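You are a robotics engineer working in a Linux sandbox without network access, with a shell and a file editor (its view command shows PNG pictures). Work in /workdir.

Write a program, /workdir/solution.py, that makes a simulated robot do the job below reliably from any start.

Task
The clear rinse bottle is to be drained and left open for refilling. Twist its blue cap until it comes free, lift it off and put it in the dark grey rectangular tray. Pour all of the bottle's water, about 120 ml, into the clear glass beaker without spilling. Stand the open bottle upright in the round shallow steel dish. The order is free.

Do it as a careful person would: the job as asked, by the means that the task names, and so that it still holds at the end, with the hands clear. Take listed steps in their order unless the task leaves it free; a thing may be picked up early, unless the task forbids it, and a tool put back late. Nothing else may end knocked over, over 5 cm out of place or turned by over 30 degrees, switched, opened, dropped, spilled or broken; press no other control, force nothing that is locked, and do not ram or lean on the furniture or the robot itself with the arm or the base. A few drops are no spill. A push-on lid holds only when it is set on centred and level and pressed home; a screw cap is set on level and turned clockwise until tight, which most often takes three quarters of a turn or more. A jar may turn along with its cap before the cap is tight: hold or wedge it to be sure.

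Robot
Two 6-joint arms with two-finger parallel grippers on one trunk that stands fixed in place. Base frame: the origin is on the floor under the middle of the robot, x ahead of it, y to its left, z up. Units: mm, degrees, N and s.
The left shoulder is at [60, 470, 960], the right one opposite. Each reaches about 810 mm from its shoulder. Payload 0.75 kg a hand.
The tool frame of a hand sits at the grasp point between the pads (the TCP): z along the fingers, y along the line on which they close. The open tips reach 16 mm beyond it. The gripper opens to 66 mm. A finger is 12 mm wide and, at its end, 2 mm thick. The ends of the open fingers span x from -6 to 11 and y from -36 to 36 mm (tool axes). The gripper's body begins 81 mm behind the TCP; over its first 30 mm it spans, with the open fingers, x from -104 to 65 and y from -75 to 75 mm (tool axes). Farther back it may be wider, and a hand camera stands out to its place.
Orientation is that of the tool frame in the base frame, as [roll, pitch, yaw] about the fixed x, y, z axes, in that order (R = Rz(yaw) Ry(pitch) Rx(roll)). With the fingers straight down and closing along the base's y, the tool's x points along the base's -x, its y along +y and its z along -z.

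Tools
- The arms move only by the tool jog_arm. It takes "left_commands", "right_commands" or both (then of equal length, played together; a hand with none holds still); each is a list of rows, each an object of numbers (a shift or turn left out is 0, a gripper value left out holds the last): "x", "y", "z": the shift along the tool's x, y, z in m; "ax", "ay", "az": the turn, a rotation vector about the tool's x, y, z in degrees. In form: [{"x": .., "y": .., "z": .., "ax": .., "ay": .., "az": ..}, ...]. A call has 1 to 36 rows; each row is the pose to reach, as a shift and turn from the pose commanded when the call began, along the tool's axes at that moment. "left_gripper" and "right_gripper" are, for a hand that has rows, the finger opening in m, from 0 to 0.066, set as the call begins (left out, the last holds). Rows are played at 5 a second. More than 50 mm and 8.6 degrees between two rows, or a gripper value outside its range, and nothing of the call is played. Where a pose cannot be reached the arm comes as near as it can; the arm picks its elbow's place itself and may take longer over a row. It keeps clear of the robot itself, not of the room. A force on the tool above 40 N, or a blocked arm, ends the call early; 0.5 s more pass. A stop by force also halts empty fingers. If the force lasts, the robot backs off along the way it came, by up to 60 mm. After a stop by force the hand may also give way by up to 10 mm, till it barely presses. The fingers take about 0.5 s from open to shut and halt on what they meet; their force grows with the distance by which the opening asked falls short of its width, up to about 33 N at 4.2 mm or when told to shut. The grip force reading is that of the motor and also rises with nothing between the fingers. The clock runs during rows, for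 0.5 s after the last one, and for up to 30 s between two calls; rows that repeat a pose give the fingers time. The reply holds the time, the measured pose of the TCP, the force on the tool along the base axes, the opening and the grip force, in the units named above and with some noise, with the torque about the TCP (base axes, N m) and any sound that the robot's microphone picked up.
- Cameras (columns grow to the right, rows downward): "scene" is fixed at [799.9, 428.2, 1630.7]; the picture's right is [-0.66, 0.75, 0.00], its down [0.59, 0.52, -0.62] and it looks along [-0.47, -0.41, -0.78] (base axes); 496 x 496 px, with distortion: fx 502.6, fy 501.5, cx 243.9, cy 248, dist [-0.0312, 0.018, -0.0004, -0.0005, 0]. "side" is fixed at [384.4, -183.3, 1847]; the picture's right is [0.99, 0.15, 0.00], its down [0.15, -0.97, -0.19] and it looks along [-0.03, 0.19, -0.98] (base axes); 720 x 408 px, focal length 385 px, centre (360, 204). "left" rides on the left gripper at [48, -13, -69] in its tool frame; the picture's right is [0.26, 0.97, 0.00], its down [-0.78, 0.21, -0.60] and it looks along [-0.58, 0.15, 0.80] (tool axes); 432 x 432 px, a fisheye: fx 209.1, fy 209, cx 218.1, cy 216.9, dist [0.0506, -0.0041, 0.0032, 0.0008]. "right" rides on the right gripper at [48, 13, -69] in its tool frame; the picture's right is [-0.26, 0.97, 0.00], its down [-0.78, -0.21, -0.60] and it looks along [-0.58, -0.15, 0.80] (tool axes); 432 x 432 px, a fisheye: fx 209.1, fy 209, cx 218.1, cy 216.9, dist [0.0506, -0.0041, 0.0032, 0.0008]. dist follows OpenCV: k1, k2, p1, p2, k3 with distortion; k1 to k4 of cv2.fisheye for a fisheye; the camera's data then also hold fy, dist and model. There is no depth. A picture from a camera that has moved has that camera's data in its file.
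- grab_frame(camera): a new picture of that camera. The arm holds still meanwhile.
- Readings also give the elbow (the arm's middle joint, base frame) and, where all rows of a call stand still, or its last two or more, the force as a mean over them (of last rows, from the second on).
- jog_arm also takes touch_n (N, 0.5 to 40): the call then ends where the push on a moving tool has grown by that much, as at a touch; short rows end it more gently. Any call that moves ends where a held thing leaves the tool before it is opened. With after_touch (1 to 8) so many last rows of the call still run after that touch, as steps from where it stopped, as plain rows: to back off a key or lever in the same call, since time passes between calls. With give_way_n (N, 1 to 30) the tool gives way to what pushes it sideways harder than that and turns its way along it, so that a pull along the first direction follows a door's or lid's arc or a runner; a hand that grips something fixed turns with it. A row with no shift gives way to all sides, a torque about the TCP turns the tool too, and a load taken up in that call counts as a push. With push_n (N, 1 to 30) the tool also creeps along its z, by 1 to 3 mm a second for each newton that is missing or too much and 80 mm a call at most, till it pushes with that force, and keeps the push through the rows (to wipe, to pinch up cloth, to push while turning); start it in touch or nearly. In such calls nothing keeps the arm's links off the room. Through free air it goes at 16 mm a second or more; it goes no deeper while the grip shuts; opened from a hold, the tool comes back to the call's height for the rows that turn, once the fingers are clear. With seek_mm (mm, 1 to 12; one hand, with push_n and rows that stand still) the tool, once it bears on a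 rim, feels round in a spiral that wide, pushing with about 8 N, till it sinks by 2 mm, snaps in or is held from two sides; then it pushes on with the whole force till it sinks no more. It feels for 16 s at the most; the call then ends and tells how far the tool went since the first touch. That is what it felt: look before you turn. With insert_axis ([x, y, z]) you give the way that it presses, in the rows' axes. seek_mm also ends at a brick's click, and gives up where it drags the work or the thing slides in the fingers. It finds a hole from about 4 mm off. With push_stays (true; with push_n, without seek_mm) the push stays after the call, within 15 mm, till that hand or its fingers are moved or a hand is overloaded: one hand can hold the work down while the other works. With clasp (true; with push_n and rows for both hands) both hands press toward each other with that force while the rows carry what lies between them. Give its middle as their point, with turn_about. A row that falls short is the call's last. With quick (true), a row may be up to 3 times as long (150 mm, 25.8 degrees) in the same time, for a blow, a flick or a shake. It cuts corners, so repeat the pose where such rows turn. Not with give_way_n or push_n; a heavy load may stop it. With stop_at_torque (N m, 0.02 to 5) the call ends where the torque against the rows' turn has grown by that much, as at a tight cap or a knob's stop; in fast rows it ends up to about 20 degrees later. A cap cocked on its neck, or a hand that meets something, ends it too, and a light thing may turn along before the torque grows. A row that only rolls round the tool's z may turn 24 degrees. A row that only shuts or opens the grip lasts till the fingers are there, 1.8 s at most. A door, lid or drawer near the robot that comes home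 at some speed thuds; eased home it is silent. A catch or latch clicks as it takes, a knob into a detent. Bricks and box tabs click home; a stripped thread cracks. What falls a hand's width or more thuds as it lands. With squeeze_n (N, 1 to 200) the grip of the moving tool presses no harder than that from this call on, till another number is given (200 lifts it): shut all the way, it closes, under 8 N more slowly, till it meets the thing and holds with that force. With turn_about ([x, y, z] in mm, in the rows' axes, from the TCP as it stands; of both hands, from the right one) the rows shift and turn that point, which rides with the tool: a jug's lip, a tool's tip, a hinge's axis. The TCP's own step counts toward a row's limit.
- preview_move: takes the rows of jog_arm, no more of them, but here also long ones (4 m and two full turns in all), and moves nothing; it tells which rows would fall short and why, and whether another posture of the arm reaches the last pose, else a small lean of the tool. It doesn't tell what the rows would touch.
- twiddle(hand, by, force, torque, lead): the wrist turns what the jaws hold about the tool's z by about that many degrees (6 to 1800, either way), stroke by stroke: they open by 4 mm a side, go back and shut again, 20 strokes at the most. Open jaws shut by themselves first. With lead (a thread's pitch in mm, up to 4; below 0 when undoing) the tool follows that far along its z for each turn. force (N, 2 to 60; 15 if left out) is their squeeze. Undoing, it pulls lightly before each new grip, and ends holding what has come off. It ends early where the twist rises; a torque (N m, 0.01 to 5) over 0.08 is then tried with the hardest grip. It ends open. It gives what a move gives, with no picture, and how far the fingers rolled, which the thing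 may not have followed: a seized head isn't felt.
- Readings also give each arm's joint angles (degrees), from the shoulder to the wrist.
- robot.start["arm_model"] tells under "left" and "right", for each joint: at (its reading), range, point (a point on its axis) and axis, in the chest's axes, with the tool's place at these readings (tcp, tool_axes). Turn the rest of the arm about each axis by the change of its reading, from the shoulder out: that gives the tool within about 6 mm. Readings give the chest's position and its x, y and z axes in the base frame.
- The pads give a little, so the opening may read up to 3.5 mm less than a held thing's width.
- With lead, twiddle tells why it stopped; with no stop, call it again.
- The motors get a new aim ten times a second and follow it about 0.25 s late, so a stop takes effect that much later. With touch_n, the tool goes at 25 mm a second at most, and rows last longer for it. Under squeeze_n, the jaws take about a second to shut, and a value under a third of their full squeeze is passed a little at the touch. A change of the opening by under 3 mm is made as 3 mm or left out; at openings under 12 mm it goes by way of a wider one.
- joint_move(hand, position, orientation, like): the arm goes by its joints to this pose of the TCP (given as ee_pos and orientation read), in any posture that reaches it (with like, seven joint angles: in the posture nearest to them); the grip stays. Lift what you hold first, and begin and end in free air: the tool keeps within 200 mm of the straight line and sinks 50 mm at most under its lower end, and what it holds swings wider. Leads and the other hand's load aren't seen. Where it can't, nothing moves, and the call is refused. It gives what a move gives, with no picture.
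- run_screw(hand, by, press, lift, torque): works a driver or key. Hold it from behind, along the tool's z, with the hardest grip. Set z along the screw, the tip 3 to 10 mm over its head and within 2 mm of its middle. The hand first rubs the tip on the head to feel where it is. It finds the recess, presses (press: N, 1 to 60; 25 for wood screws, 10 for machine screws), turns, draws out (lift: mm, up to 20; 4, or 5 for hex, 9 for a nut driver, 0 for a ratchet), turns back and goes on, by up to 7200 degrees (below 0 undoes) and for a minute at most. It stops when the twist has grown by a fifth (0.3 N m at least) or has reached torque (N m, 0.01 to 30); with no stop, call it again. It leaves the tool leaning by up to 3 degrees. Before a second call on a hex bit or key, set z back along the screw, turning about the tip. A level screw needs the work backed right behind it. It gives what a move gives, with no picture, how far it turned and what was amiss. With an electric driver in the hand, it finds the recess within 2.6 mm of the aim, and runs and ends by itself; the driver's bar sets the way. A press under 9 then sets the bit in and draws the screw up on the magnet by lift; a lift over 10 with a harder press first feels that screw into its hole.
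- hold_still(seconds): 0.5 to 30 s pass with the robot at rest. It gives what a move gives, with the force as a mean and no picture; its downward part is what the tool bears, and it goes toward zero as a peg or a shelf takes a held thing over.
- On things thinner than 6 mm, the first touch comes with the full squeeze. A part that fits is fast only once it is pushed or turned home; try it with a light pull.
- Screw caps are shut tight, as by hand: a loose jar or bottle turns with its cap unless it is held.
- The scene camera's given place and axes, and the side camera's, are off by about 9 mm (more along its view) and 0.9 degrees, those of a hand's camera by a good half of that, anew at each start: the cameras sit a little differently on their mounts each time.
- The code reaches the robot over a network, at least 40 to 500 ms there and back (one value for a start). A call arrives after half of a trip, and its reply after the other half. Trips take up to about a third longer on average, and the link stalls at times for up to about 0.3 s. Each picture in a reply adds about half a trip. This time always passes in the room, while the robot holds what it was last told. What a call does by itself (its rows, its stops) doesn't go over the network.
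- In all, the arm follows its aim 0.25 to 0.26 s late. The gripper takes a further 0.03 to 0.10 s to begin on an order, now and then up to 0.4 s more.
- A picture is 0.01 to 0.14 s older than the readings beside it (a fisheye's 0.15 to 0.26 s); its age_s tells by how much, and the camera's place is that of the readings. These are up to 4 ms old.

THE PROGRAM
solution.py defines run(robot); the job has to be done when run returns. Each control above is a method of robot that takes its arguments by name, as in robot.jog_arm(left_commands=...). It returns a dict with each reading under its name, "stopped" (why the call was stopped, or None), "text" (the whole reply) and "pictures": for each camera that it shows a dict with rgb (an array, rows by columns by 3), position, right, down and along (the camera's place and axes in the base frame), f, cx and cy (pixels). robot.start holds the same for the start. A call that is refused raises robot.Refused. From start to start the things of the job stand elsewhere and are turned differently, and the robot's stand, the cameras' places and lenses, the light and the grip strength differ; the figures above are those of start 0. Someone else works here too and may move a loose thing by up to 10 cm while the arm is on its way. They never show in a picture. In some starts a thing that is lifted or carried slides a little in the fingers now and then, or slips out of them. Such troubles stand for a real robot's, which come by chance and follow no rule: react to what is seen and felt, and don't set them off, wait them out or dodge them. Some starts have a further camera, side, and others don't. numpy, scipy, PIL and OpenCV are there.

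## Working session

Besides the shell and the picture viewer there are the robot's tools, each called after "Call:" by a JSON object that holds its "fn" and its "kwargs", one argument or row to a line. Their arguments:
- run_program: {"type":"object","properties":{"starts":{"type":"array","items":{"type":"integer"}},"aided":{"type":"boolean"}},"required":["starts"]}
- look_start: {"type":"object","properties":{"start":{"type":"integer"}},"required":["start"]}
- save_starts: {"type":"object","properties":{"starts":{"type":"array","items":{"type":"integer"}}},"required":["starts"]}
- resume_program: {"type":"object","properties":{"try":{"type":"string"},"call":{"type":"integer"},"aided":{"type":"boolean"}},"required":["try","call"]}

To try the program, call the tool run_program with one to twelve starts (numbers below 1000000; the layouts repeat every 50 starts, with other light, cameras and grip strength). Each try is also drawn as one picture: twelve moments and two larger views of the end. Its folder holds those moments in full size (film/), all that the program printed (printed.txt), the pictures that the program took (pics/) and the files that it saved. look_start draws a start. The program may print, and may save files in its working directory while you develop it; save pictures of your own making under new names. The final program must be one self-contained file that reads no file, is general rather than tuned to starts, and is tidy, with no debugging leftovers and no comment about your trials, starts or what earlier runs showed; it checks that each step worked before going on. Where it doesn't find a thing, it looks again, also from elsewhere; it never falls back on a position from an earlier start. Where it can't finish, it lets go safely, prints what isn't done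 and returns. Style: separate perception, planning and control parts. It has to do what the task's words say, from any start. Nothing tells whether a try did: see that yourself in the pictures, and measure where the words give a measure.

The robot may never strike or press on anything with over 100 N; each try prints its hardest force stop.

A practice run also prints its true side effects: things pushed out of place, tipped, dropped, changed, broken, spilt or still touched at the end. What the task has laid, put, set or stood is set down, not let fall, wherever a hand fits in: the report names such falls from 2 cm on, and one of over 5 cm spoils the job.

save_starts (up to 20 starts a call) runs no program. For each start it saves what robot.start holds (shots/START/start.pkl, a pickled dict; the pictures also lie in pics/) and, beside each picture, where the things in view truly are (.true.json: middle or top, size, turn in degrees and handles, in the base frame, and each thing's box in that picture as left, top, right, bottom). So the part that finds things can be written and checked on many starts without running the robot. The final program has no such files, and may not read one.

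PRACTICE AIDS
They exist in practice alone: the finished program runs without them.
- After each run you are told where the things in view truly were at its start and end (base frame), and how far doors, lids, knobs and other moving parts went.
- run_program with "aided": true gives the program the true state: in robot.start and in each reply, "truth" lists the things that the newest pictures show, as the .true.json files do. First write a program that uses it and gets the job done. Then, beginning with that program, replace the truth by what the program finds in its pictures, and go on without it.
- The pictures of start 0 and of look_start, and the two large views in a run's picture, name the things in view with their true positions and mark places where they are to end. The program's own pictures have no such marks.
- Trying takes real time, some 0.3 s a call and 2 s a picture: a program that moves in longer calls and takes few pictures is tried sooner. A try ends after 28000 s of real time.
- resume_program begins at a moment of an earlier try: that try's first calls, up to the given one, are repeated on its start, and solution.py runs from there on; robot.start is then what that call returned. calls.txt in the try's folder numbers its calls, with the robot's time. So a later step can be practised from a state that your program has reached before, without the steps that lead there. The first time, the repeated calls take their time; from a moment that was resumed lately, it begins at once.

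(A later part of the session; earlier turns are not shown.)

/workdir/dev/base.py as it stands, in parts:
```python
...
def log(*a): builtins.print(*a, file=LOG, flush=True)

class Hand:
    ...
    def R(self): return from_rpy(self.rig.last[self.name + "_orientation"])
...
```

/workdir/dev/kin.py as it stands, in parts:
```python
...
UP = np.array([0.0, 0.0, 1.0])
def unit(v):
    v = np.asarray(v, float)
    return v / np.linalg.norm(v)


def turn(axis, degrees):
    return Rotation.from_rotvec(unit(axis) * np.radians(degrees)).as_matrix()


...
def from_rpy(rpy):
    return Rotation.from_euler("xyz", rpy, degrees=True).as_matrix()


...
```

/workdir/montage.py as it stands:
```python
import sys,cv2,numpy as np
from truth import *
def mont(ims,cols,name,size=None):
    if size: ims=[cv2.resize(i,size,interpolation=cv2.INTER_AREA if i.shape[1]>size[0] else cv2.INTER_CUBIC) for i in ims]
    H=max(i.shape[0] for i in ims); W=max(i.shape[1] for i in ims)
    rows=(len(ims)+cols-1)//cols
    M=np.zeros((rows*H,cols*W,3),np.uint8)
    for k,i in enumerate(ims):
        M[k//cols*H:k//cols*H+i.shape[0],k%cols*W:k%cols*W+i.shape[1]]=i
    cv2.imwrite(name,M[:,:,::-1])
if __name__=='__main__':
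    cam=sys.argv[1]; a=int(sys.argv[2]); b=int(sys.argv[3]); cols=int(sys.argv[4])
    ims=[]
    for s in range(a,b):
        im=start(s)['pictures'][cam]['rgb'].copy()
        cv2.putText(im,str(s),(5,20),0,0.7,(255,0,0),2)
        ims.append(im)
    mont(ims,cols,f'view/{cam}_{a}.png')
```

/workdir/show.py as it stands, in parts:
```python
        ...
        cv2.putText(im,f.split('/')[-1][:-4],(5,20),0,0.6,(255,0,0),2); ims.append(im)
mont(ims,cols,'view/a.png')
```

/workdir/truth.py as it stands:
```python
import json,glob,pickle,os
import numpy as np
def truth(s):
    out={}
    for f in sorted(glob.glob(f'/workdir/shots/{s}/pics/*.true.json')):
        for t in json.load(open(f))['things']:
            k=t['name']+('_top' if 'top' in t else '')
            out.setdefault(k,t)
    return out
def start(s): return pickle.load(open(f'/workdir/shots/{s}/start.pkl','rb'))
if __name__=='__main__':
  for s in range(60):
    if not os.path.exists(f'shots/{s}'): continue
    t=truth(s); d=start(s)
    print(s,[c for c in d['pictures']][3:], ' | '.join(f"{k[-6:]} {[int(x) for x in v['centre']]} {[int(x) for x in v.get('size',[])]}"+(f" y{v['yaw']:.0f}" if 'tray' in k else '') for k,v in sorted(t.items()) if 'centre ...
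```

```bash
cd /workdir && ls runs/005_start5; grep "err\|refus\|no ik" runs/005_start5/log.txt | cut -c1-130 | head -50; cat > dev/cam.py <<'EOF'

class Camera:
    def __init__(self, pic):
        self.rgb = pic["rgb"]
        self.origin = np.array(pic["position"], float)
        u, _, vt = np.linalg.svd(np.array([pic["right"], pic["down"], pic["along"]], float).T)
        self.axes = u @ vt
        self.focal = np.array([pic["f"], pic.get("fy", pic["f"])], float)
        self.centre = np.array([pic["cx"], pic["cy"]], float) - 0.5
        self.dist = np.array(pic.get("dist", np.zeros(5)), float)
        self.fisheye = pic.get("model") == "fisheye"

    def pixels(self, c):
        """Pixels of points given in the camera's own axes."""
        k = self.dist
        if self.fisheye:
            r = np.maximum(np.hypot(c[..., 0], c[..., 1]), 1e-9)
            t = np.arctan2(r, c[..., 2])
            t2 = t * t
            xy = c[..., :2] * (t * (1 + t2 * (k[0] + t2 * (k[1] + t2 * (k[2] + t2 * k[3])))) / r)[..., None]
        else:
            xy = c[..., :2] / np.maximum(c[..., 2:], 1e-6)
            x, y = xy[..., 0], xy[..., 1]
            r2 = np.minimum(x * x + y * y, 2.0)
            g = 1 + r2 * (k[0] + r2 * (k[1] + r2 * k[4]))
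            xy = np.stack([x * g + 2 * k[2] * x * y + k[3] * (r2 + 2 * x * x),
                           y * g + k[2] * (r2 + 2 * y * y) + 2 * k[3] * x * y], -1)
        return xy * self.focal + self.centre

    def project(self, points):
        return self.pixels((np.asarray(points, float) - self.origin) @ self.axes)
EOF
cat > ov.py <<'EOF'
import sys,pickle,glob,cv2
exec(open('dev/kin.py').read()); exec(open('dev/cam.py').read())
from montage import mont
def circle(c,r,z,n=48):
    a=np.linspace(0,2*np.pi,n); return np.c_[c[0]+r*np.cos(a),c[1]+r*np.sin(a),np.full(n,z)]
def curves(T):
    out=[circle(T['cap']['centre'],23.5,922),circle(T['cap']['centre'],23.5,896),circle(T['lab beaker']['centre'],35,875),circle(T['steel parts dish']['centre'],73,822)]
    t=T['cap tray']; R=turn(UP,t['yaw']); c=np.array([[110,65,0],[-110,65,0],[-110,-65,0],[110,-65,0],[110,65,0]])@R.T+[*t['centre'][:2],805]
    out.append(np.concatenate([np.linspace(c[i],c[i+1],10) for i in range(4)]))
    return out
if __name__=='__main__':
    D=pickle.load(open(glob.glob(f'runs/{sys.argv[1]}*/shots.pkl')[0],'rb')); ims=[]
    for i in map(int,sys.argv[2].split(',')):
        s=D['shots'][i]; C=Camera(s['pic']); im=C.rgb.copy()
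        for c in curves(s['truth']): cv2.polylines(im,[np.round(C.project(c)*16).astype(np.int32)],False,(255,0,0),1,cv2.LINE_AA,4)
        cv2.putText(im,str(i),(5,20),0,0.7,(255,0,0),2); ims.append(im)
    mont(ims,4,'view/a.png')
EOF
python3 ov.py 005_start5 2,4,7,8,10,12,13,15,16,20,23,29
```

```text
calls.txt
film
film.png
log.txt
pics
printed.txt
shots.pkl
solution.py
     swing err [ 3.6  1.  -5.3] [-0.1  1.6  0.2] [  0.  -22.1   0.  104.5   0.   97.5   0. ] [  0.3 -20.5   0.  104.2  -0.1  97.8 
     err [  0.6  -2.4 -10.2] [1.  1.  0.2] q [53.9 21.4  0.  66.2  0.3 93.7 54.1]
     err [ 0.6 -2.1 -9.8] [0.9 1.  0.2] q [53.9 21.4  0.  66.3  0.2 93.7 -6. ]
     err [  1.1  -1.5 -10.6] [0.8 0.7 0.4] q [ 53.9  21.1   0.   66.8   0.   93.1 -65.8]
     err [ 1.4 -3.2 -9.8] [ 0.4  1.5 -0.3] q [ 33.   11.4   0.   88.7   0.5  81.4 -57.5]
     err [ 0.3 -1.7 -8. ] [ 0.1  1.2 -0.6] q [32.8 10.7  0.  89.2  0.6 81.1  2. ]
     swing err [  2.4  -2.5 -16.2] [ 1.8  1.1 -0.4] [ 62.2  -1.7   0.  120.2  85.6 -36.9 111.3] [ 61.9   0.3   0.  120.2  85.5 -36
     err [  2.2  -2.3 -16.3] [ 1.7  1.1 -0.2] q [ 61.9   0.3   0.  120.2  85.5 -36.4 111.2]
     err [-0.8  3.7 -5.7] [0.8 0.7 0.5] q [ 64.8  11.    0.  115.3  75.9 -36.7 122.7]
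     err [ -2.8   0.8 -17.7] [ 1.9  0.9 -0.1] q [ 62.9  11.    0.  107.1 114.9 -31.9  83.7]
     err [-2.6  0.7 -8. ] [ 0.7  0.6 -0.1] q [ 58.5  15.4   0.  104.6  70.5 -21.9 118.9]
     err [ 0.4  3.3 -9.4] [0.6 0.8 0.1] q [ 62.6  32.1   0.   77.4  98.5 -32.   93.5]
     err [ -2.2  -1.3 -11.6] [ 1.4  1.2 -0.2] q [ 51.3  -6.7   0.  139.5  74.5 -43.  129.3]
     err [-1.3  5.1 -7.3] [0.5 0.7 0.3] q [ 52.5   9.9   0.  133.8  59.8 -45.3 146.4]
     err [  0.5   1.4 -22.3] [2.4 1.5 0.4] q [ 62.1   0.4   0.  121.   85.9 -37.  111.2]
     swing err [-1.  -4.  -7.5] [-1.1  0.9  0.1] [ 34.9  12.1   0.   90.   49.5  55.8 -76. ] [ 34.6  12.3   0.   90.5  48.7  56.4 
     err [-0.5 -3.2 -7.2] [-1.   0.9  0.1] q [ 34.6  12.4   0.   90.4  48.8  56.3 -75.7]
     swing err [ 4.4  1.9 -5.2] [0.2 0.9 0.6] [  0.  -22.1   0.  104.5   0.   97.5   0. ] [  0.3 -20.7   0.  104.4   0.2  97.2  -0
     swing err [-0.3  5.4 -6.3] [0.7 0.6 0.5] [ 62.7  10.8   0.  110.4  80.6 -35.3 116.1] [ 62.5  10.6   0.  111.4  80.8 -35.4 116
     err [ 0.   4.2 -6.2] [0.7 0.6 0.4] q [ 62.5  10.8   0.  111.2  80.8 -35.4 116.1]
     swing err [-0.1  3.1 -7.1] [0.4 0.8 0. ] [ 68.2  17.7   0.  104.4  84.8 -55.   72.8] [ 68.   17.8   0.  105.2  85.  -54.6  73
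     err [-0.1  3.  -6.9] [0.5 0.7 0.1] q [ 68.   17.8   0.  105.1  85.  -54.7  73. ]
     swing err [ 0.8  3.  -7.2] [0.  1.1 0. ] [ 70.2  25.1   0.  103.3  73.7 -70.6  41.3] [ 69.9  25.1   0.  104.1  74.2 -69.9  41
     err [ 0.2  2.5 -7.2] [0.3 0.8 0.1] q [ 70.   25.3   0.  104.   74.  -70.3  41.7]
     swing err [ -0.2  -2.9 -20.4] [1.7 1.3 0. ] [  56.3    8.6    0.   118.2   37.2  -27.1 -163.2] [  56.5   10.8    0.   118.1  
     err [ -0.2  -2.7 -20.5] [1.7 1.3 0. ] q [  56.5   10.8    0.   118.2   37.7  -27.3 -163.5]
     swing err [-0.7 -1.3 -2.4] [0.4 0.3 0. ] [ 53.3  13.5   0.  123.1  10.9 -47.1 -97.5] [ 53.6  13.6   0.  123.   11.4 -46.6 -98
     err [-0.8 -1.1 -2.9] [0.5 0.4 0. ] q [ 53.6  13.7   0.  123.   11.4 -46.7 -97.9]
     swing err [  1.7  -1.4 -10. ] [-0.1  2.2 -0.7] [ -0.  -22.    0.  104.5  -0.   97.5  -0. ] [  0.3 -20.5   0.  105.2   0.   97
     swing err [-1.4 -4.3 -3.9] [-0.8  0.7  0. ] [43.   7.1  0.  84.9  0.  88.  43. ] [42.7  7.1  0.  85.7 -0.1 88.3 42.6]
     err [-1.3 -3.  -4.4] [-0.7  0.6  0.1] q [42.8  7.3  0.  85.6 -0.1 88.1 42.7]
     err [-0.1 -1.4 -4.6] [-0.5  0.5 -0.2] q [ 42.9   7.5   0.   85.3  -0.1  88.  -17. ]
     err [-0.2 -1.3 -4.8] [-0.6  0.6 -0.1] q [ 42.9   7.5   0.   85.3  -0.1  88.  -77.1]
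     err [ 1.  -3.8 -7.1] [-0.8  0.6  0.1] q [ 54.4  30.4   0.   58.9   0.   91.7 -65.7]
     err [ 0.1 -2.  -6.5] [-1.   0.5  0.4] q [54.6 30.7  0.  58.2 -0.1 92.2 -5.8]
     err [ 1.2 -0.7 -6.1] [-0.8  0.3 -0.3] q [  54.7   30.9    0.    57.8   -0.2   92.1 -115.1]
     err [-2.5 -1.8 -6.2] [-0.7  0.4  0.5] q [ 54.6  40.6   0.   48.5  -0.2  91.7 -65.9]
     err [-1.7 -1.5 -7. ] [-1.   0.5  0.3] q [54.6 41.2  0.  47.5 -0.2 92.4 -5.8]
     err [-2.5  2.3 -9.1] [-0.7  1.8  0.1] q [ 19.1  -8.    0.  122.7  -0.2  67.3 -41. ]
     err [-1.4  0.2 -8.1] [-0.6  1.5  0.6] q [ 18.7  -8.3   0.  122.7  -0.2  67.2  18.1]
     err [-1.4  0.2 -8. ] [-0.6  1.4  0.2] q [ 18.7  -8.3   0.  122.7  -0.2  67.2  18.4]
     err [-1.4  0.2 -7.9] [-0.6  1.4  0.2] q [ 18.7  -8.3   0.  122.7  -0.2  67.2  18.4]
     err [-1.4  0.2 -7.8] [-0.6  1.4  0.2] q [ 18.7  -8.4   0.  122.7  -0.2  67.3  18.4]
     err [-1.4  0.2 -7.8] [-0.6  1.4  0.2] q [ 18.7  -8.4   0.  122.7  -0.2  67.2  18.5]
```

View /workdir/view/a.png

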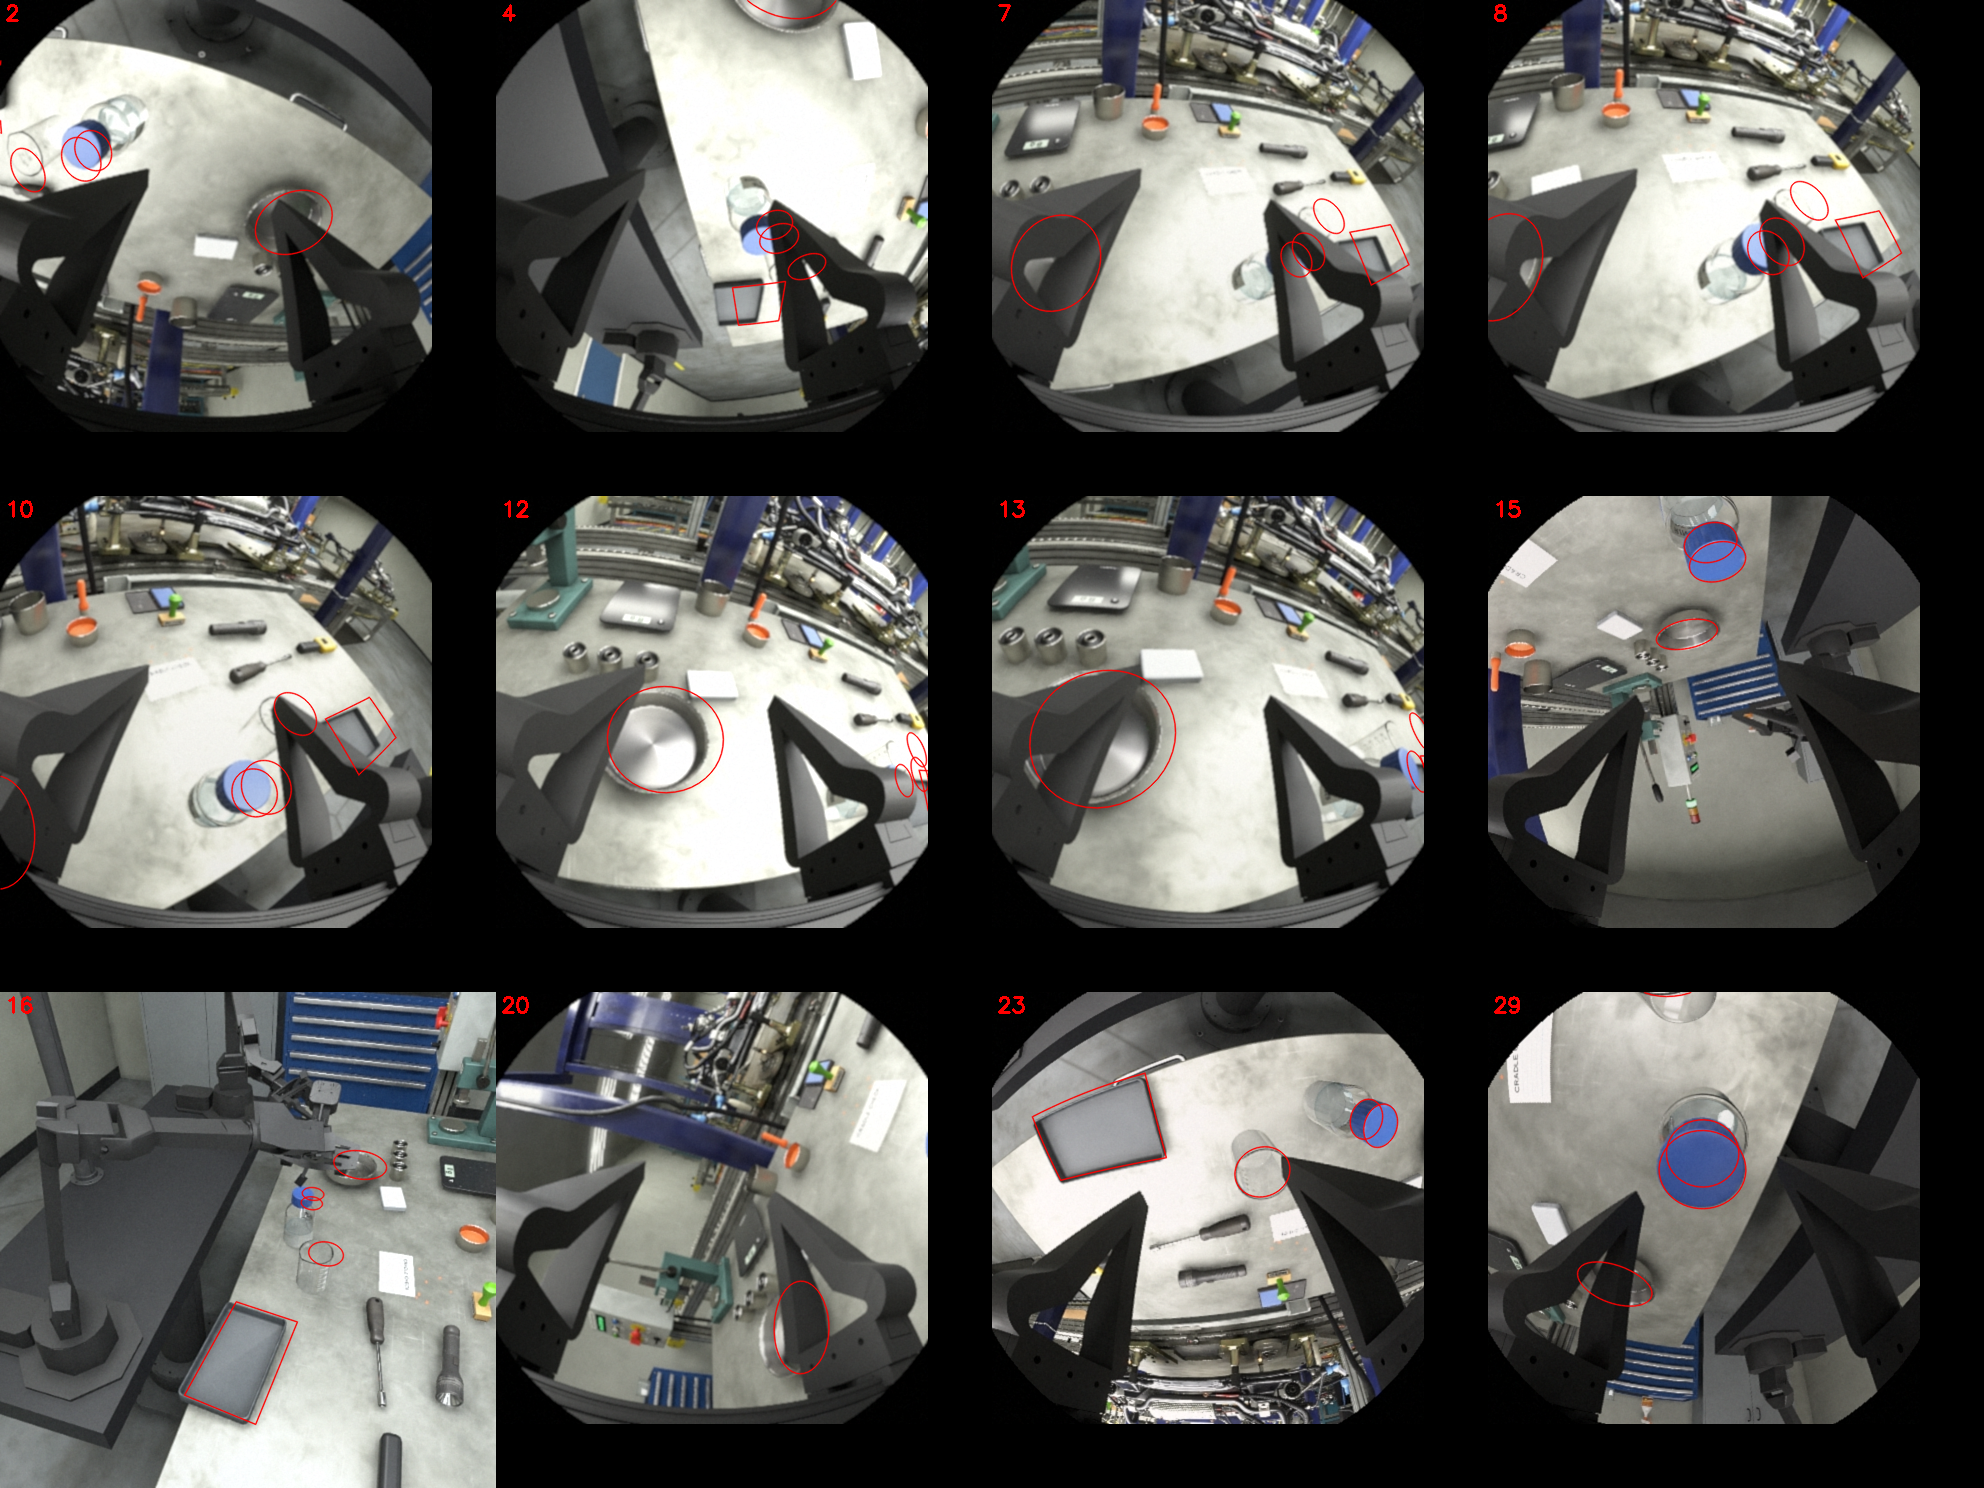

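```bash
cd /workdir && python3 - <<'EOF'
import pickle,cv2,numpy as np
from montage import mont
D=pickle.load(open('runs/005_start21/shots.pkl','rb'))
ims=[]
for i in (36,35):
    s=D['shots'][i]; im=s['pic']['rgb'].astype(float)/255
    print(s['read']['right_width'])
    im=(im**0.55*255).astype(np.uint8)
    im=cv2.resize(im[120:],None,fx=3,fy=3,interpolation=cv2.INTER_CUBIC)
    for x in range(0,432,20): cv2.putText(im,str(x),(x*3,12),0,0.4,(255,0,0),1); cv2.line(im,(x*3+1,0),(x*3+1,20),(255,0,0),1)
    for y in range(120,432,20): cv2.putText(im,str(y),(0,(y-120)*3),0,0.4,(255,0,0),1); cv2.line(im,(0,(y-120)*3+1),(30,(y-120)*3+1),(255,0,0),1)
    ims.append(im)
mont(ims,1,'view/a.png')
EOF
```

```text
65.8
0.0
```

View /workdir/view/a.png

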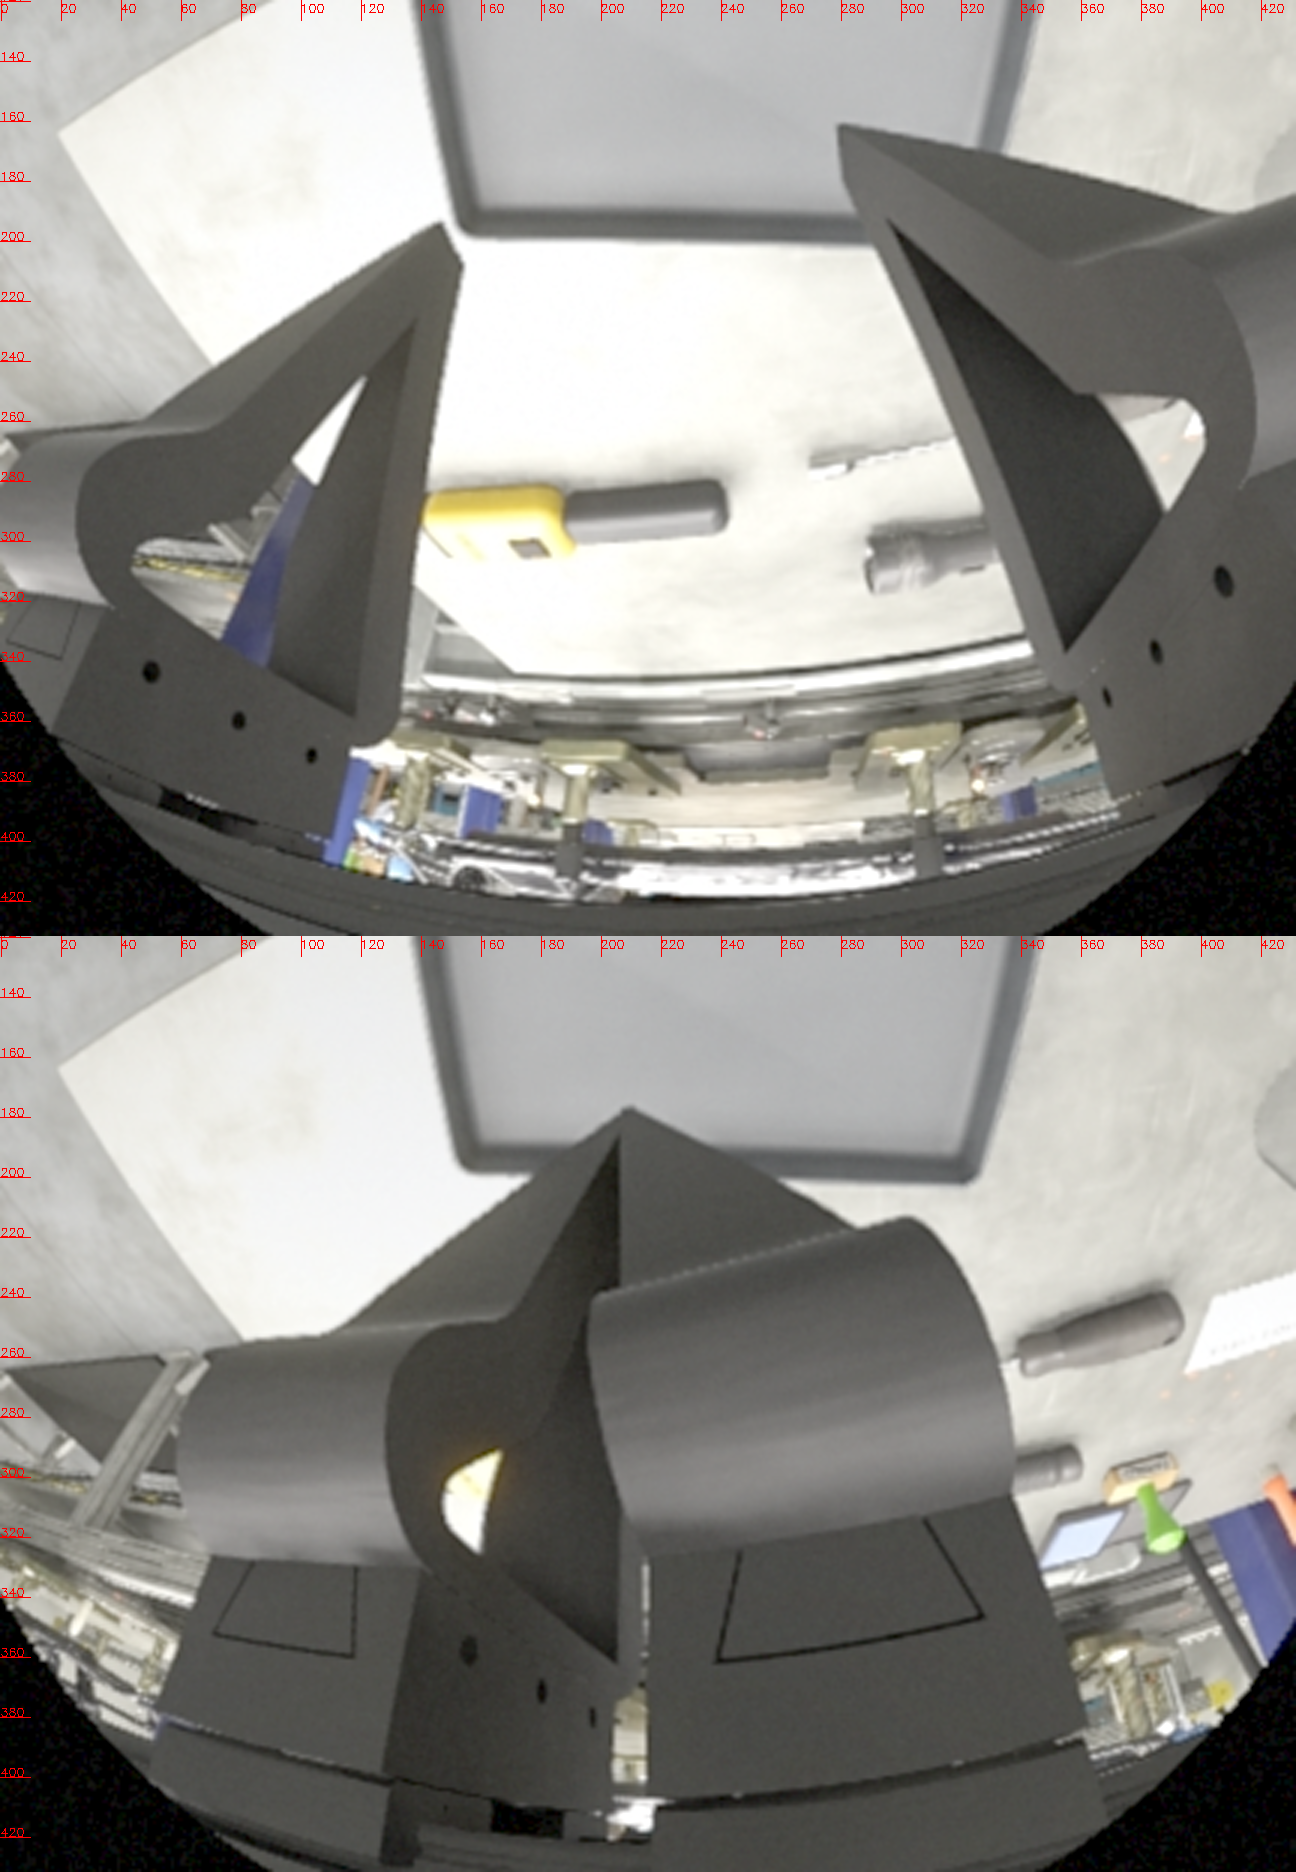

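```bash
cd /workdir && cat >> dev/cam.py <<'EOF'

    def rays(self, px):
        """Unit directions, in the base frame, of the rays through these pixels."""
        flat = np.asarray(px, float).reshape(-1, 1, 2)
        K = np.array([[self.focal[0], 0, self.centre[0]], [0, self.focal[1], self.centre[1]], [0, 0, 1]])
        if self.fisheye:
            xy = cv2.fisheye.undistortPoints(flat, K, self.dist[:4])
        else:
            xy = cv2.undistortPoints(flat, K, self.dist)
        d = np.c_[xy.reshape(-1, 2), np.ones(len(flat))] @ self.axes.T
        return (d / np.linalg.norm(d, axis=1, keepdims=True)).reshape(np.shape(px)[:-1] + (3,))
EOF
python3 - <<'EOF'
import pickle,cv2,numpy as np
from scipy.optimize import least_squares
exec(open('dev/kin.py').read()); exec(open('dev/cam.py').read())
np.set_printoptions(precision=1,suppress=True)
D=pickle.load(open('runs/005_start21/shots.pkl','rb'))
s=D['shots'][36]; C=Camera(s['pic']); p=np.array(s['read']['right_ee_pos']); R=from_rpy(s['read']['right_orientation'])
C.origin=R.T@(C.origin-p); C.axes=R.T@C.axes; print(C.origin,C.axes.round(3))
f=lambda x,y,o=0:np.array([(x-1)/3,(y-o-1)/3+120])
pairs={'tip+':(f(441,222),f(838,124)),'tip-':(f(463,266),f(843,182)),'h1':(f(151,672),f(1224,581)),'h2':(f(239,721),f(1156,651)),'h3':(f(311,755),f(1107,695)),'tri':(f(417,318),f(888,217)),'tri2':(f(357,715),f(1066,655)),'knee':(f(215,428),f(1068,264))}
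def res(v):
    o=C.origin+[0,v[0],0]; out=[]
    for k,(a,b) in enumerate(pairs.values()):
        x,z=v[1+2*k:3+2*k]
        out+=[C.pixels((np.array([x,-33.5,z])-o)@C.axes)-a,C.pixels((np.array([x,33.5,z])-o)@C.axes)-b]
    return np.concatenate(out)
r=least_squares(res,np.zeros(1+2*len(pairs))); print(r.x[0],dict(zip(pairs,r.x[1:].reshape(-1,2))),r.fun)
o=C.origin+[0,r.x[0],0]
def hit(px,y):
    d=C.rays(px); return o+d*(y-o[1])/d[1]
for n,px,y in (('low L',f(402,718),-33.5),('low R',f(1050,680),33.5),('closed tip',f(630,1106,936),0),('bulgeL',f(76,510),-33.5),('bulgeR',f(1256,420),33.5),('b2L',f(120,440),-33.5),('b3L',f(112,606),-33.5),('baseL',f(352,746),-33.5),('baseL2',f(325,865),-33.5),('baseR',f(1105,795),33.5)): print(n,hit(px,y))
# outer silhouette edge: line through tip; 4 observed end points
obs=[(f(150,417),-1,33),(f(1225,211),1,33),(f(345,1328,936),-1,0),(f(858,1228,936),1,0),(f(441,222),-1,33),(f(845,124),1,33)]
def res2(v):
    out=[]
    for px,s,h in obs:
        a=np.array([v[0],s*(h+v[1]),15])-o; b=np.array([v[2],s*(h+v[3]),-35])-o
        out.append(unit(np.cross(a,b))@C.rays(px)*209)
    return out+[0.1*(v[1]-2.5)]
r2=least_squares(res2,[6,2,15,20]); print(r2.x,r2.fun)
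EOF
```

```text
[ 49.1  12.9 -69.5] [[-0.3 -0.8 -0.6]
 [ 1.  -0.2 -0.2]
 [ 0.  -0.6  0.8]]
0.1365394108821794 {'tip+': array([ 8.7, 18.9]), 'tip-': array([-1.1, 19. ]), 'h1': array([ 18.6, -60.8]), 'h2': array([  8.6, -60.6]), 'h3': array([ -1.3, -60.5]), 'tri': array([ 4.3, -2.1]), 'tri2': array([ -6.7, -54.8]), 'knee': array([ 23.2, -40.1])} [ 2.2 -0.9  4.5 -0.7  2.7 -0.1  4.8 -1.5 -2.   1.  -2.  -0.3 -1.3  0.8
 -1.6 -0.3 -0.7  0.7 -1.  -0.3  1.9  0.   3.2 -1.1 -0.7  1.8 -1.2 -1.2
 -0.9  0.7 -1.3 -0.1]
low L [-14.7 -33.5 -51.9]
low R [-12.3  33.5 -55.6]
closed tip [13.1  0.   9.7]
bulgeL [ 29.7 -33.5 -53.8]
bulgeR [ 27.4  33.5 -57.6]
b2L [ 29.8 -33.5 -47.2]
b3L [ 23.6 -33.5 -57.8]
baseL [ -7.1 -33.5 -57.5]
baseL2 [ -6.9 -33.5 -70.1]
baseR [ -7.7  33.5 -67.4]
[10.8 -2.4 20.9 19.9] [ 0.1  2.   1.9  0.2  0.2  0.1 -0.5]
```

```bash
cd /workdir && cat > dev/edge.py <<'EOF'

def sample(image, px):
    px = np.asarray(px, np.float32)
    flat = px.reshape(-1, px.shape[-2], 2) if px.ndim > 2 else px[None]
    out = cv2.remap(image, flat[..., 0], flat[..., 1], cv2.INTER_LINEAR, borderMode=cv2.BORDER_REPLICATE)
    return out.reshape(px.shape[:-1] + image.shape[2:])
EOF
python3 - <<'EOF'
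import pickle,cv2,numpy as np
from scipy.optimize import least_squares
for f in ('kin','cam','edge'): exec(open(f'dev/{f}.py').read())
np.set_printoptions(precision=1,suppress=True,linewidth=200)
D=pickle.load(open('runs/005_start21/shots.pkl','rb'))
s=D['shots'][36]; C=Camera(s['pic']); p=np.array(s['read']['right_ee_pos']); R=from_rpy(s['read']['right_orientation'])
C.origin=R.T@(C.origin-p); C.axes=R.T@C.axes
f=lambda x,y,o=0:np.array([(x-1)/3,(y-o-1)/3+120])
feat={'tip+':(f(441,222),f(838,124),f(630,1106,936)),'tip-':(f(463,266),f(843,182),None),'h1':(f(151,672),f(1224,581),f(470,1650,936)),'h2':(f(239,721),f(1156,651),f(542,1690,936)),'h3':(f(311,755),f(1107,695),f(593,1717,936)),'tri':(f(417,318),f(888,217),None),'tri2':(f(357,715),f(1066,655),f(617,1662,936)),'knee':(f(215,428),f(1068,264),f(513,1320,936))}
def res(v):
    o=C.origin+[0,v[0],0]; out=[v[1:4]*2]
    A=Rotation.from_rotvec(v[1:4],degrees=True).as_matrix()@C.axes
    for k,(a,b,c) in enumerate(feat.values()):
        x,y,z=v[4+3*k:7+3*k]
        out+=[C.pixels((np.array([x,-32.9-y,z])-o)@A)-a,C.pixels((np.array([x,32.9+y,z])-o)@A)-b]
        if c is not None: out.append(C.pixels((np.array([x,-y,z])-o)@A)-c)
        else: out.append([y*0.1])
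    return np.concatenate(out)
r=least_squares(res,np.zeros(4+3*len(feat))); print(r.x[:4],dict(zip(feat,r.x[4:].reshape(-1,3))),r.fun)
print([D['shots'][i]['read']['right_width'] for i in range(33,37)])
from montage import mont
ims=[]
for i in (33,34):
    im=D['shots'][i]['pic']['rgb'].astype(float)/255
    im=(im**0.55*255).astype(np.uint8)
    ims.append(cv2.resize(im[150:400,60:390],None,fx=3,fy=3,interpolation=cv2.INTER_CUBIC))
mont(ims,2,'view/a.png')
EOF
```

```text
[ 1.8  0.4 -0.  -0.2] {'tip+': array([ 9.6, -0.3, 17. ]), 'tip-': array([ 1.2, -1.4, 14.7]), 'h1': array([ 12.8,   6.7, -59.1]), 'h2': array([  1.1,   6.6, -59. ]), 'h3': array([-10.1,   6.4, -59. ]), 'tri': array([ 3.5,  1. , -1. ]), 'tri2': array([-16.1,   6.3, -52.3]), 'knee': array([ 19.8,   4.6, -36.5])} [ 0.7 -0.  -0.5 -0.1 -0.9  0.8  0.3  0.7  0.1  0.   0.1 -0.  -0.1 -0.1  0.  -0.   0.  -0.1  0.   0.1  0.1 -0.2  0.4 -0.2  0.4  0.3  0.1 -0.   0.5  0.1  0.4 -0.2 -0.  -0.2  0.   0.2  0.1 -0.   0.7
  0.1 -1.1  0.4  0.4 -0.3 -0.  -1.3  1.6 -1.6 -1. ]
[50.0, 30.1, 0.0, 65.8]
```

View /workdir/view/a.png

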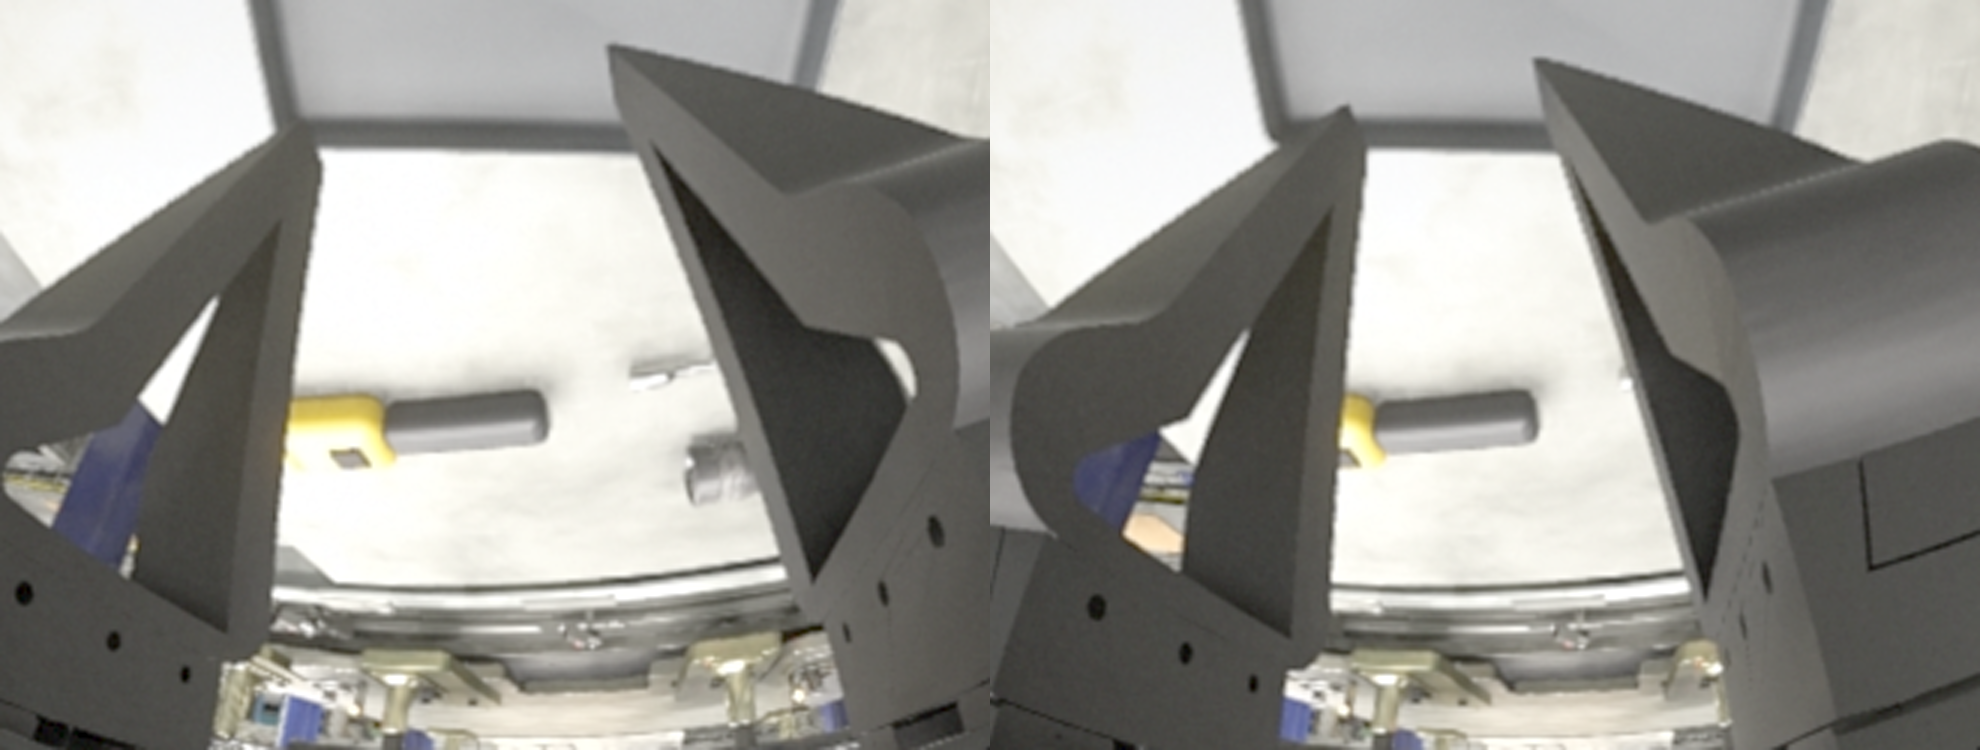

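```bash
cd /workdir && cat >> dev/edge.py <<'EOF'


def normals_of(px):
    """Unit normals (to the left of the way, as seen in the picture) of a sampled curve."""
    t = np.gradient(px, axis=-2)
    t /= np.maximum(np.linalg.norm(t, axis=-1, keepdims=True), 1e-9)
    return np.stack([t[..., 1], -t[..., 0]], -1)


def snap(image, px, normal, reach, ridge=False):
    """Shift along each normal to the strongest rise (or dark line), and its strength."""
    s = np.arange(-reach - 2.0, reach + 2.01, 0.5)
    v = sample(image, px[:, None] + normal[:, None] * s[:, None])
    if ridge:
        e = np.minimum(v[:, 8:], v[:, :-8]) * 0.5 + (v[:, 8:] + v[:, :-8]) * 0.25 - v[:, 4:-4]
    else:
        e = v[:, 6:-2] - v[:, 2:-6]
    s = s[4:-4]
    k = np.argmax(e * (1 - 0.3 * (s / reach) ** 2), axis=1).clip(1, len(s) - 2)
    i = np.arange(len(px))
    a, b, c = e[i, k - 1], e[i, k], e[i, k + 1]
    return s[k] + 0.5 * np.clip(0.5 * (a - c) / np.minimum(a - 2 * b + c, -1e-6), -1, 1), b
EOF
cat > fing.py <<'EOF'
import pickle,cv2,numpy as np,glob
from scipy.optimize import least_squares
from scipy.sparse import lil_matrix
for f in ('kin','cam','edge'): exec(open(f'dev/{f}.py').read())
from truth import start
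np.set_printoptions(precision=2,suppress=True,linewidth=200)
def toolcam(pic,read,h):
    C=Camera(pic); p=np.array(read[h+'_ee_pos']); R=from_rpy(read[h+'_orientation'])
    C.origin=R.T@(C.origin-p); C.axes=R.T@C.axes; C.g=read[h+'_width']/2
    C.lg=cv2.GaussianBlur(np.log(C.rgb.astype(np.float32).mean(2)+15),(0,0),0.7); return C
E0=np.array([[[9.6,0.7,17],[20,20,-35]],[[9.6,-0.4,16.5],[-0.5,-0.4,16.5]],[[-0.5,-0.4,16.5],[-22,5.7,-52]]])
T=[np.linspace(0.04,0.8,16),np.linspace(0.25,0.75,4),np.linspace(0.04,0.75,16)]
def pts(E,g):
    P=[]
    for s in (-1,1):
        for e,t in zip(E,T):
            q=e[0]+t[:,None]*(e[1]-e[0]); q[:,1]=s*(q[:,1]+g); P.append(q)
    return P
SG=np.concatenate([np.full(len(t),s*k) for s in (-1,1) for t,k in zip(T,(-1,1,1))])
def proj(C,E,v):
    A=Rotation.from_rotvec(v[3:],degrees=True).as_matrix()@C.axes
    return [C.pixels((q-C.origin-v[:3])@A) for q in pts(E,C.g)]
def pn(C,E,v):
    P=proj(C,E,v); return np.concatenate(P),np.concatenate([normals_of(p) for p in P])*-SG[:,None]
def coarse(C,E):
    g=np.arange(-12,12.1,1.0); O=np.stack(np.meshgrid(g,g,g),-1).reshape(-1,1,3)
    _,n=pn(C,E,np.zeros(6)); q=np.concatenate(pts(E,C.g))
    px=C.pixels((q-C.origin-O)@C.axes)
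    sc=np.clip(sample(C.lg,px+2*n)-sample(C.lg,px-2*n),-0.5,0.8).mean(1)
    return np.r_[O[sc.argmax(),0],0,0,0],sc.max()
if __name__=='__main__':
    G=[[toolcam(d['pictures'][h],d,h)] for d in map(start,range(60)) for h in ('left','right')]
    for r in sorted(glob.glob('runs/005*/shots.pkl')):
        S=pickle.load(open(r,'rb'))['shots']; G.append([toolcam(S[i]['pic'],S[i]['read'],'right') for i in (23,33,34,36)])
    V,sc=zip(*[coarse(g[0],E0) for g in G]); V=np.array(V); print(np.array(sc)); print(V.mean(0),V.std(0))
    E=E0.copy()
    for reach in (4,2.5):
        obs=[]
        for k,g in enumerate(G):
            for C in g:
                p,n=pn(C,E,V[k]); d,st=snap(C.lg,p,n,reach); obs.append((k,C,p+n*d[:,None],n,np.clip((st-0.15)/0.3,0,1)))
        def res(x):
            E=x[:18].reshape(3,2,3); V=x[18:].reshape(-1,6)
            r=[((np.concatenate(proj(C,E,V[k]))-t)*n).sum(1)*w/0.4 for k,C,t,n,w in obs]
            return np.concatenate(r+[(V/[3,3,3,.3,.3,.3]).ravel(),(E-E0).ravel()/2])
        m=len(SG); J=lil_matrix((len(obs)*m+V.size+18,18+V.size)); J[:,:18]=1
        for i,o in enumerate(obs): J[i*m:(i+1)*m,18+6*o[0]:24+6*o[0]]=1
        for i in range(V.size): J[len(obs)*m+i,18+i]=1
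        r=least_squares(res,np.r_[E.ravel(),V.ravel()],jac_sparsity=J,loss='soft_l1',x_scale='jac',max_nfev=25)
        E=r.x[:18].reshape(3,2,3); V=r.x[18:].reshape(-1,6)
        print(E.tolist(),V.mean(0),V.std(0),np.abs(V).max(0),np.median(np.abs(r.fun[:len(obs)*m]))*0.4)
    pickle.dump((E,V),open('fing.pkl','wb')); print(V[-3:],V[[11,29,43]])
EOF
time python3 fing.py
```

```text
[0.75 0.75 0.7  0.75 0.7  0.75 0.73 0.75 0.73 0.76 0.68 0.78 0.74 0.66 0.54 0.73 0.75 0.75 0.75 0.74 0.76 0.78 0.68 0.77 0.72 0.78 0.72 0.71 0.7  0.77 0.69 0.77 0.67 0.75 0.7  0.71 0.76 0.68 0.75
 0.73 0.75 0.77 0.7  0.76 0.7  0.77 0.73 0.76 0.75 0.79 0.72 0.74 0.72 0.78 0.72 0.68 0.69 0.77 0.5  0.77 0.71 0.75 0.77 0.77 0.75 0.76 0.77 0.77 0.75 0.7  0.7  0.73 0.7  0.76 0.74 0.73 0.75 0.7
 0.5  0.74 0.68 0.75 0.7  0.78 0.73 0.75 0.73 0.76 0.72 0.74 0.74 0.78 0.75 0.73 0.7  0.74 0.76 0.73 0.7  0.79 0.74 0.73 0.75 0.77 0.7  0.75 0.74 0.74 0.75 0.75 0.7  0.77 0.76 0.72 0.75 0.79 0.48
 0.72 0.7  0.73 0.76 0.78 0.77]
[ 0.48 -0.33  0.35  0.    0.    0.  ] [4.8  3.07 5.17 0.   0.   0.  ]
[[[8.838406137804945, 2.557750828371428, 15.50113571846233], [19.952139017082516, 25.73163361505129, -38.9118893503815]], [[8.388392592139079, 0.2463351257879571, 16.881569135003485], [-0.7211867789754993, 0.13455106677503226, 16.62446515557395]], [[-2.2437571695035126, 0.5400968511623181, 12.403350581478378], [-28.42088886522592, 7.886383365073983, -61.48636613128769]]] [ 0.46 -0.21  0.27  0.01 -0.01  0.07] [4.92 3.13 5.29 0.23 0.28 0.31] [12.82  8.27 12.85  0.68  0.73  1.52] 0.10836946376369838
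[[[8.097759106522574, 1.8139424480029238, 18.17641743724559], [19.167188853436564, 25.829830224581325, -36.68640166355328]], [[9.139588637077047, 0.30636718991030804, 16.788352958001916], [-0.5971399781909391, 0.1779853739109134, 16.509541191908795]], [[-1.0837689666092805, 0.2320033612481868, 16.478030145670292], [-32.05710431450023, 8.748009190935885, -69.02434561721546]]] [ 0.4  -0.22  0.05 -0.   -0.01  0.07] [4.93 3.1  5.29 0.29 0.31 0.32] [12.82  8.17 12.48  0.83  0.84  1.54] 0.10377441058452597
[[  2.25  -3.61 -11.24   0.34  -0.03  -0.29]
 [  1.     2.9   -2.43   0.45  -0.45  -0.05]
 [  1.76   0.1    3.49   0.03   0.33   0.38]] [[  1.85   0.11   3.07   0.11   0.35   0.39]
 [  2.36  -3.16 -10.79   0.53  -0.18  -0.2 ]
 [  0.69   2.54  -2.76   0.34  -0.44  -0.06]]
real	1m14.984s
user	1m13.275s
sys	0m10.216s
```

```bash
cd /workdir && python3 - <<'EOF'
import pickle,cv2,numpy as np
for f in ('kin','cam','edge'): exec(open(f'dev/{f}.py').read())
from montage import mont
ims=[]
for name,z,r,idx in (('steel parts dish',822,100,(5,12,13,0)),('lab beaker',875,65,(11,10,23,26))):
  for run in (14,21):
    S=pickle.load(open(f'runs/005_start{run}/shots.pkl','rb'))['shots']
    for i in idx:
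        s=S[i]; C=Camera(s['pic']); c=np.r_[s['truth'][name]['centre'][:2],z]; p=C.project(c); h=209*r/np.linalg.norm(c-C.origin)*1.1
        M=np.array([[2*h/330,0,p[0]-h],[0,2*h/330,p[1]-h]])
        ims.append(cv2.warpAffine(C.rgb,M,(330,330),flags=cv2.INTER_CUBIC|cv2.WARP_INVERSE_MAP))
mont(ims,4,'view/a.png')
EOF
```

```text
(no output)
```

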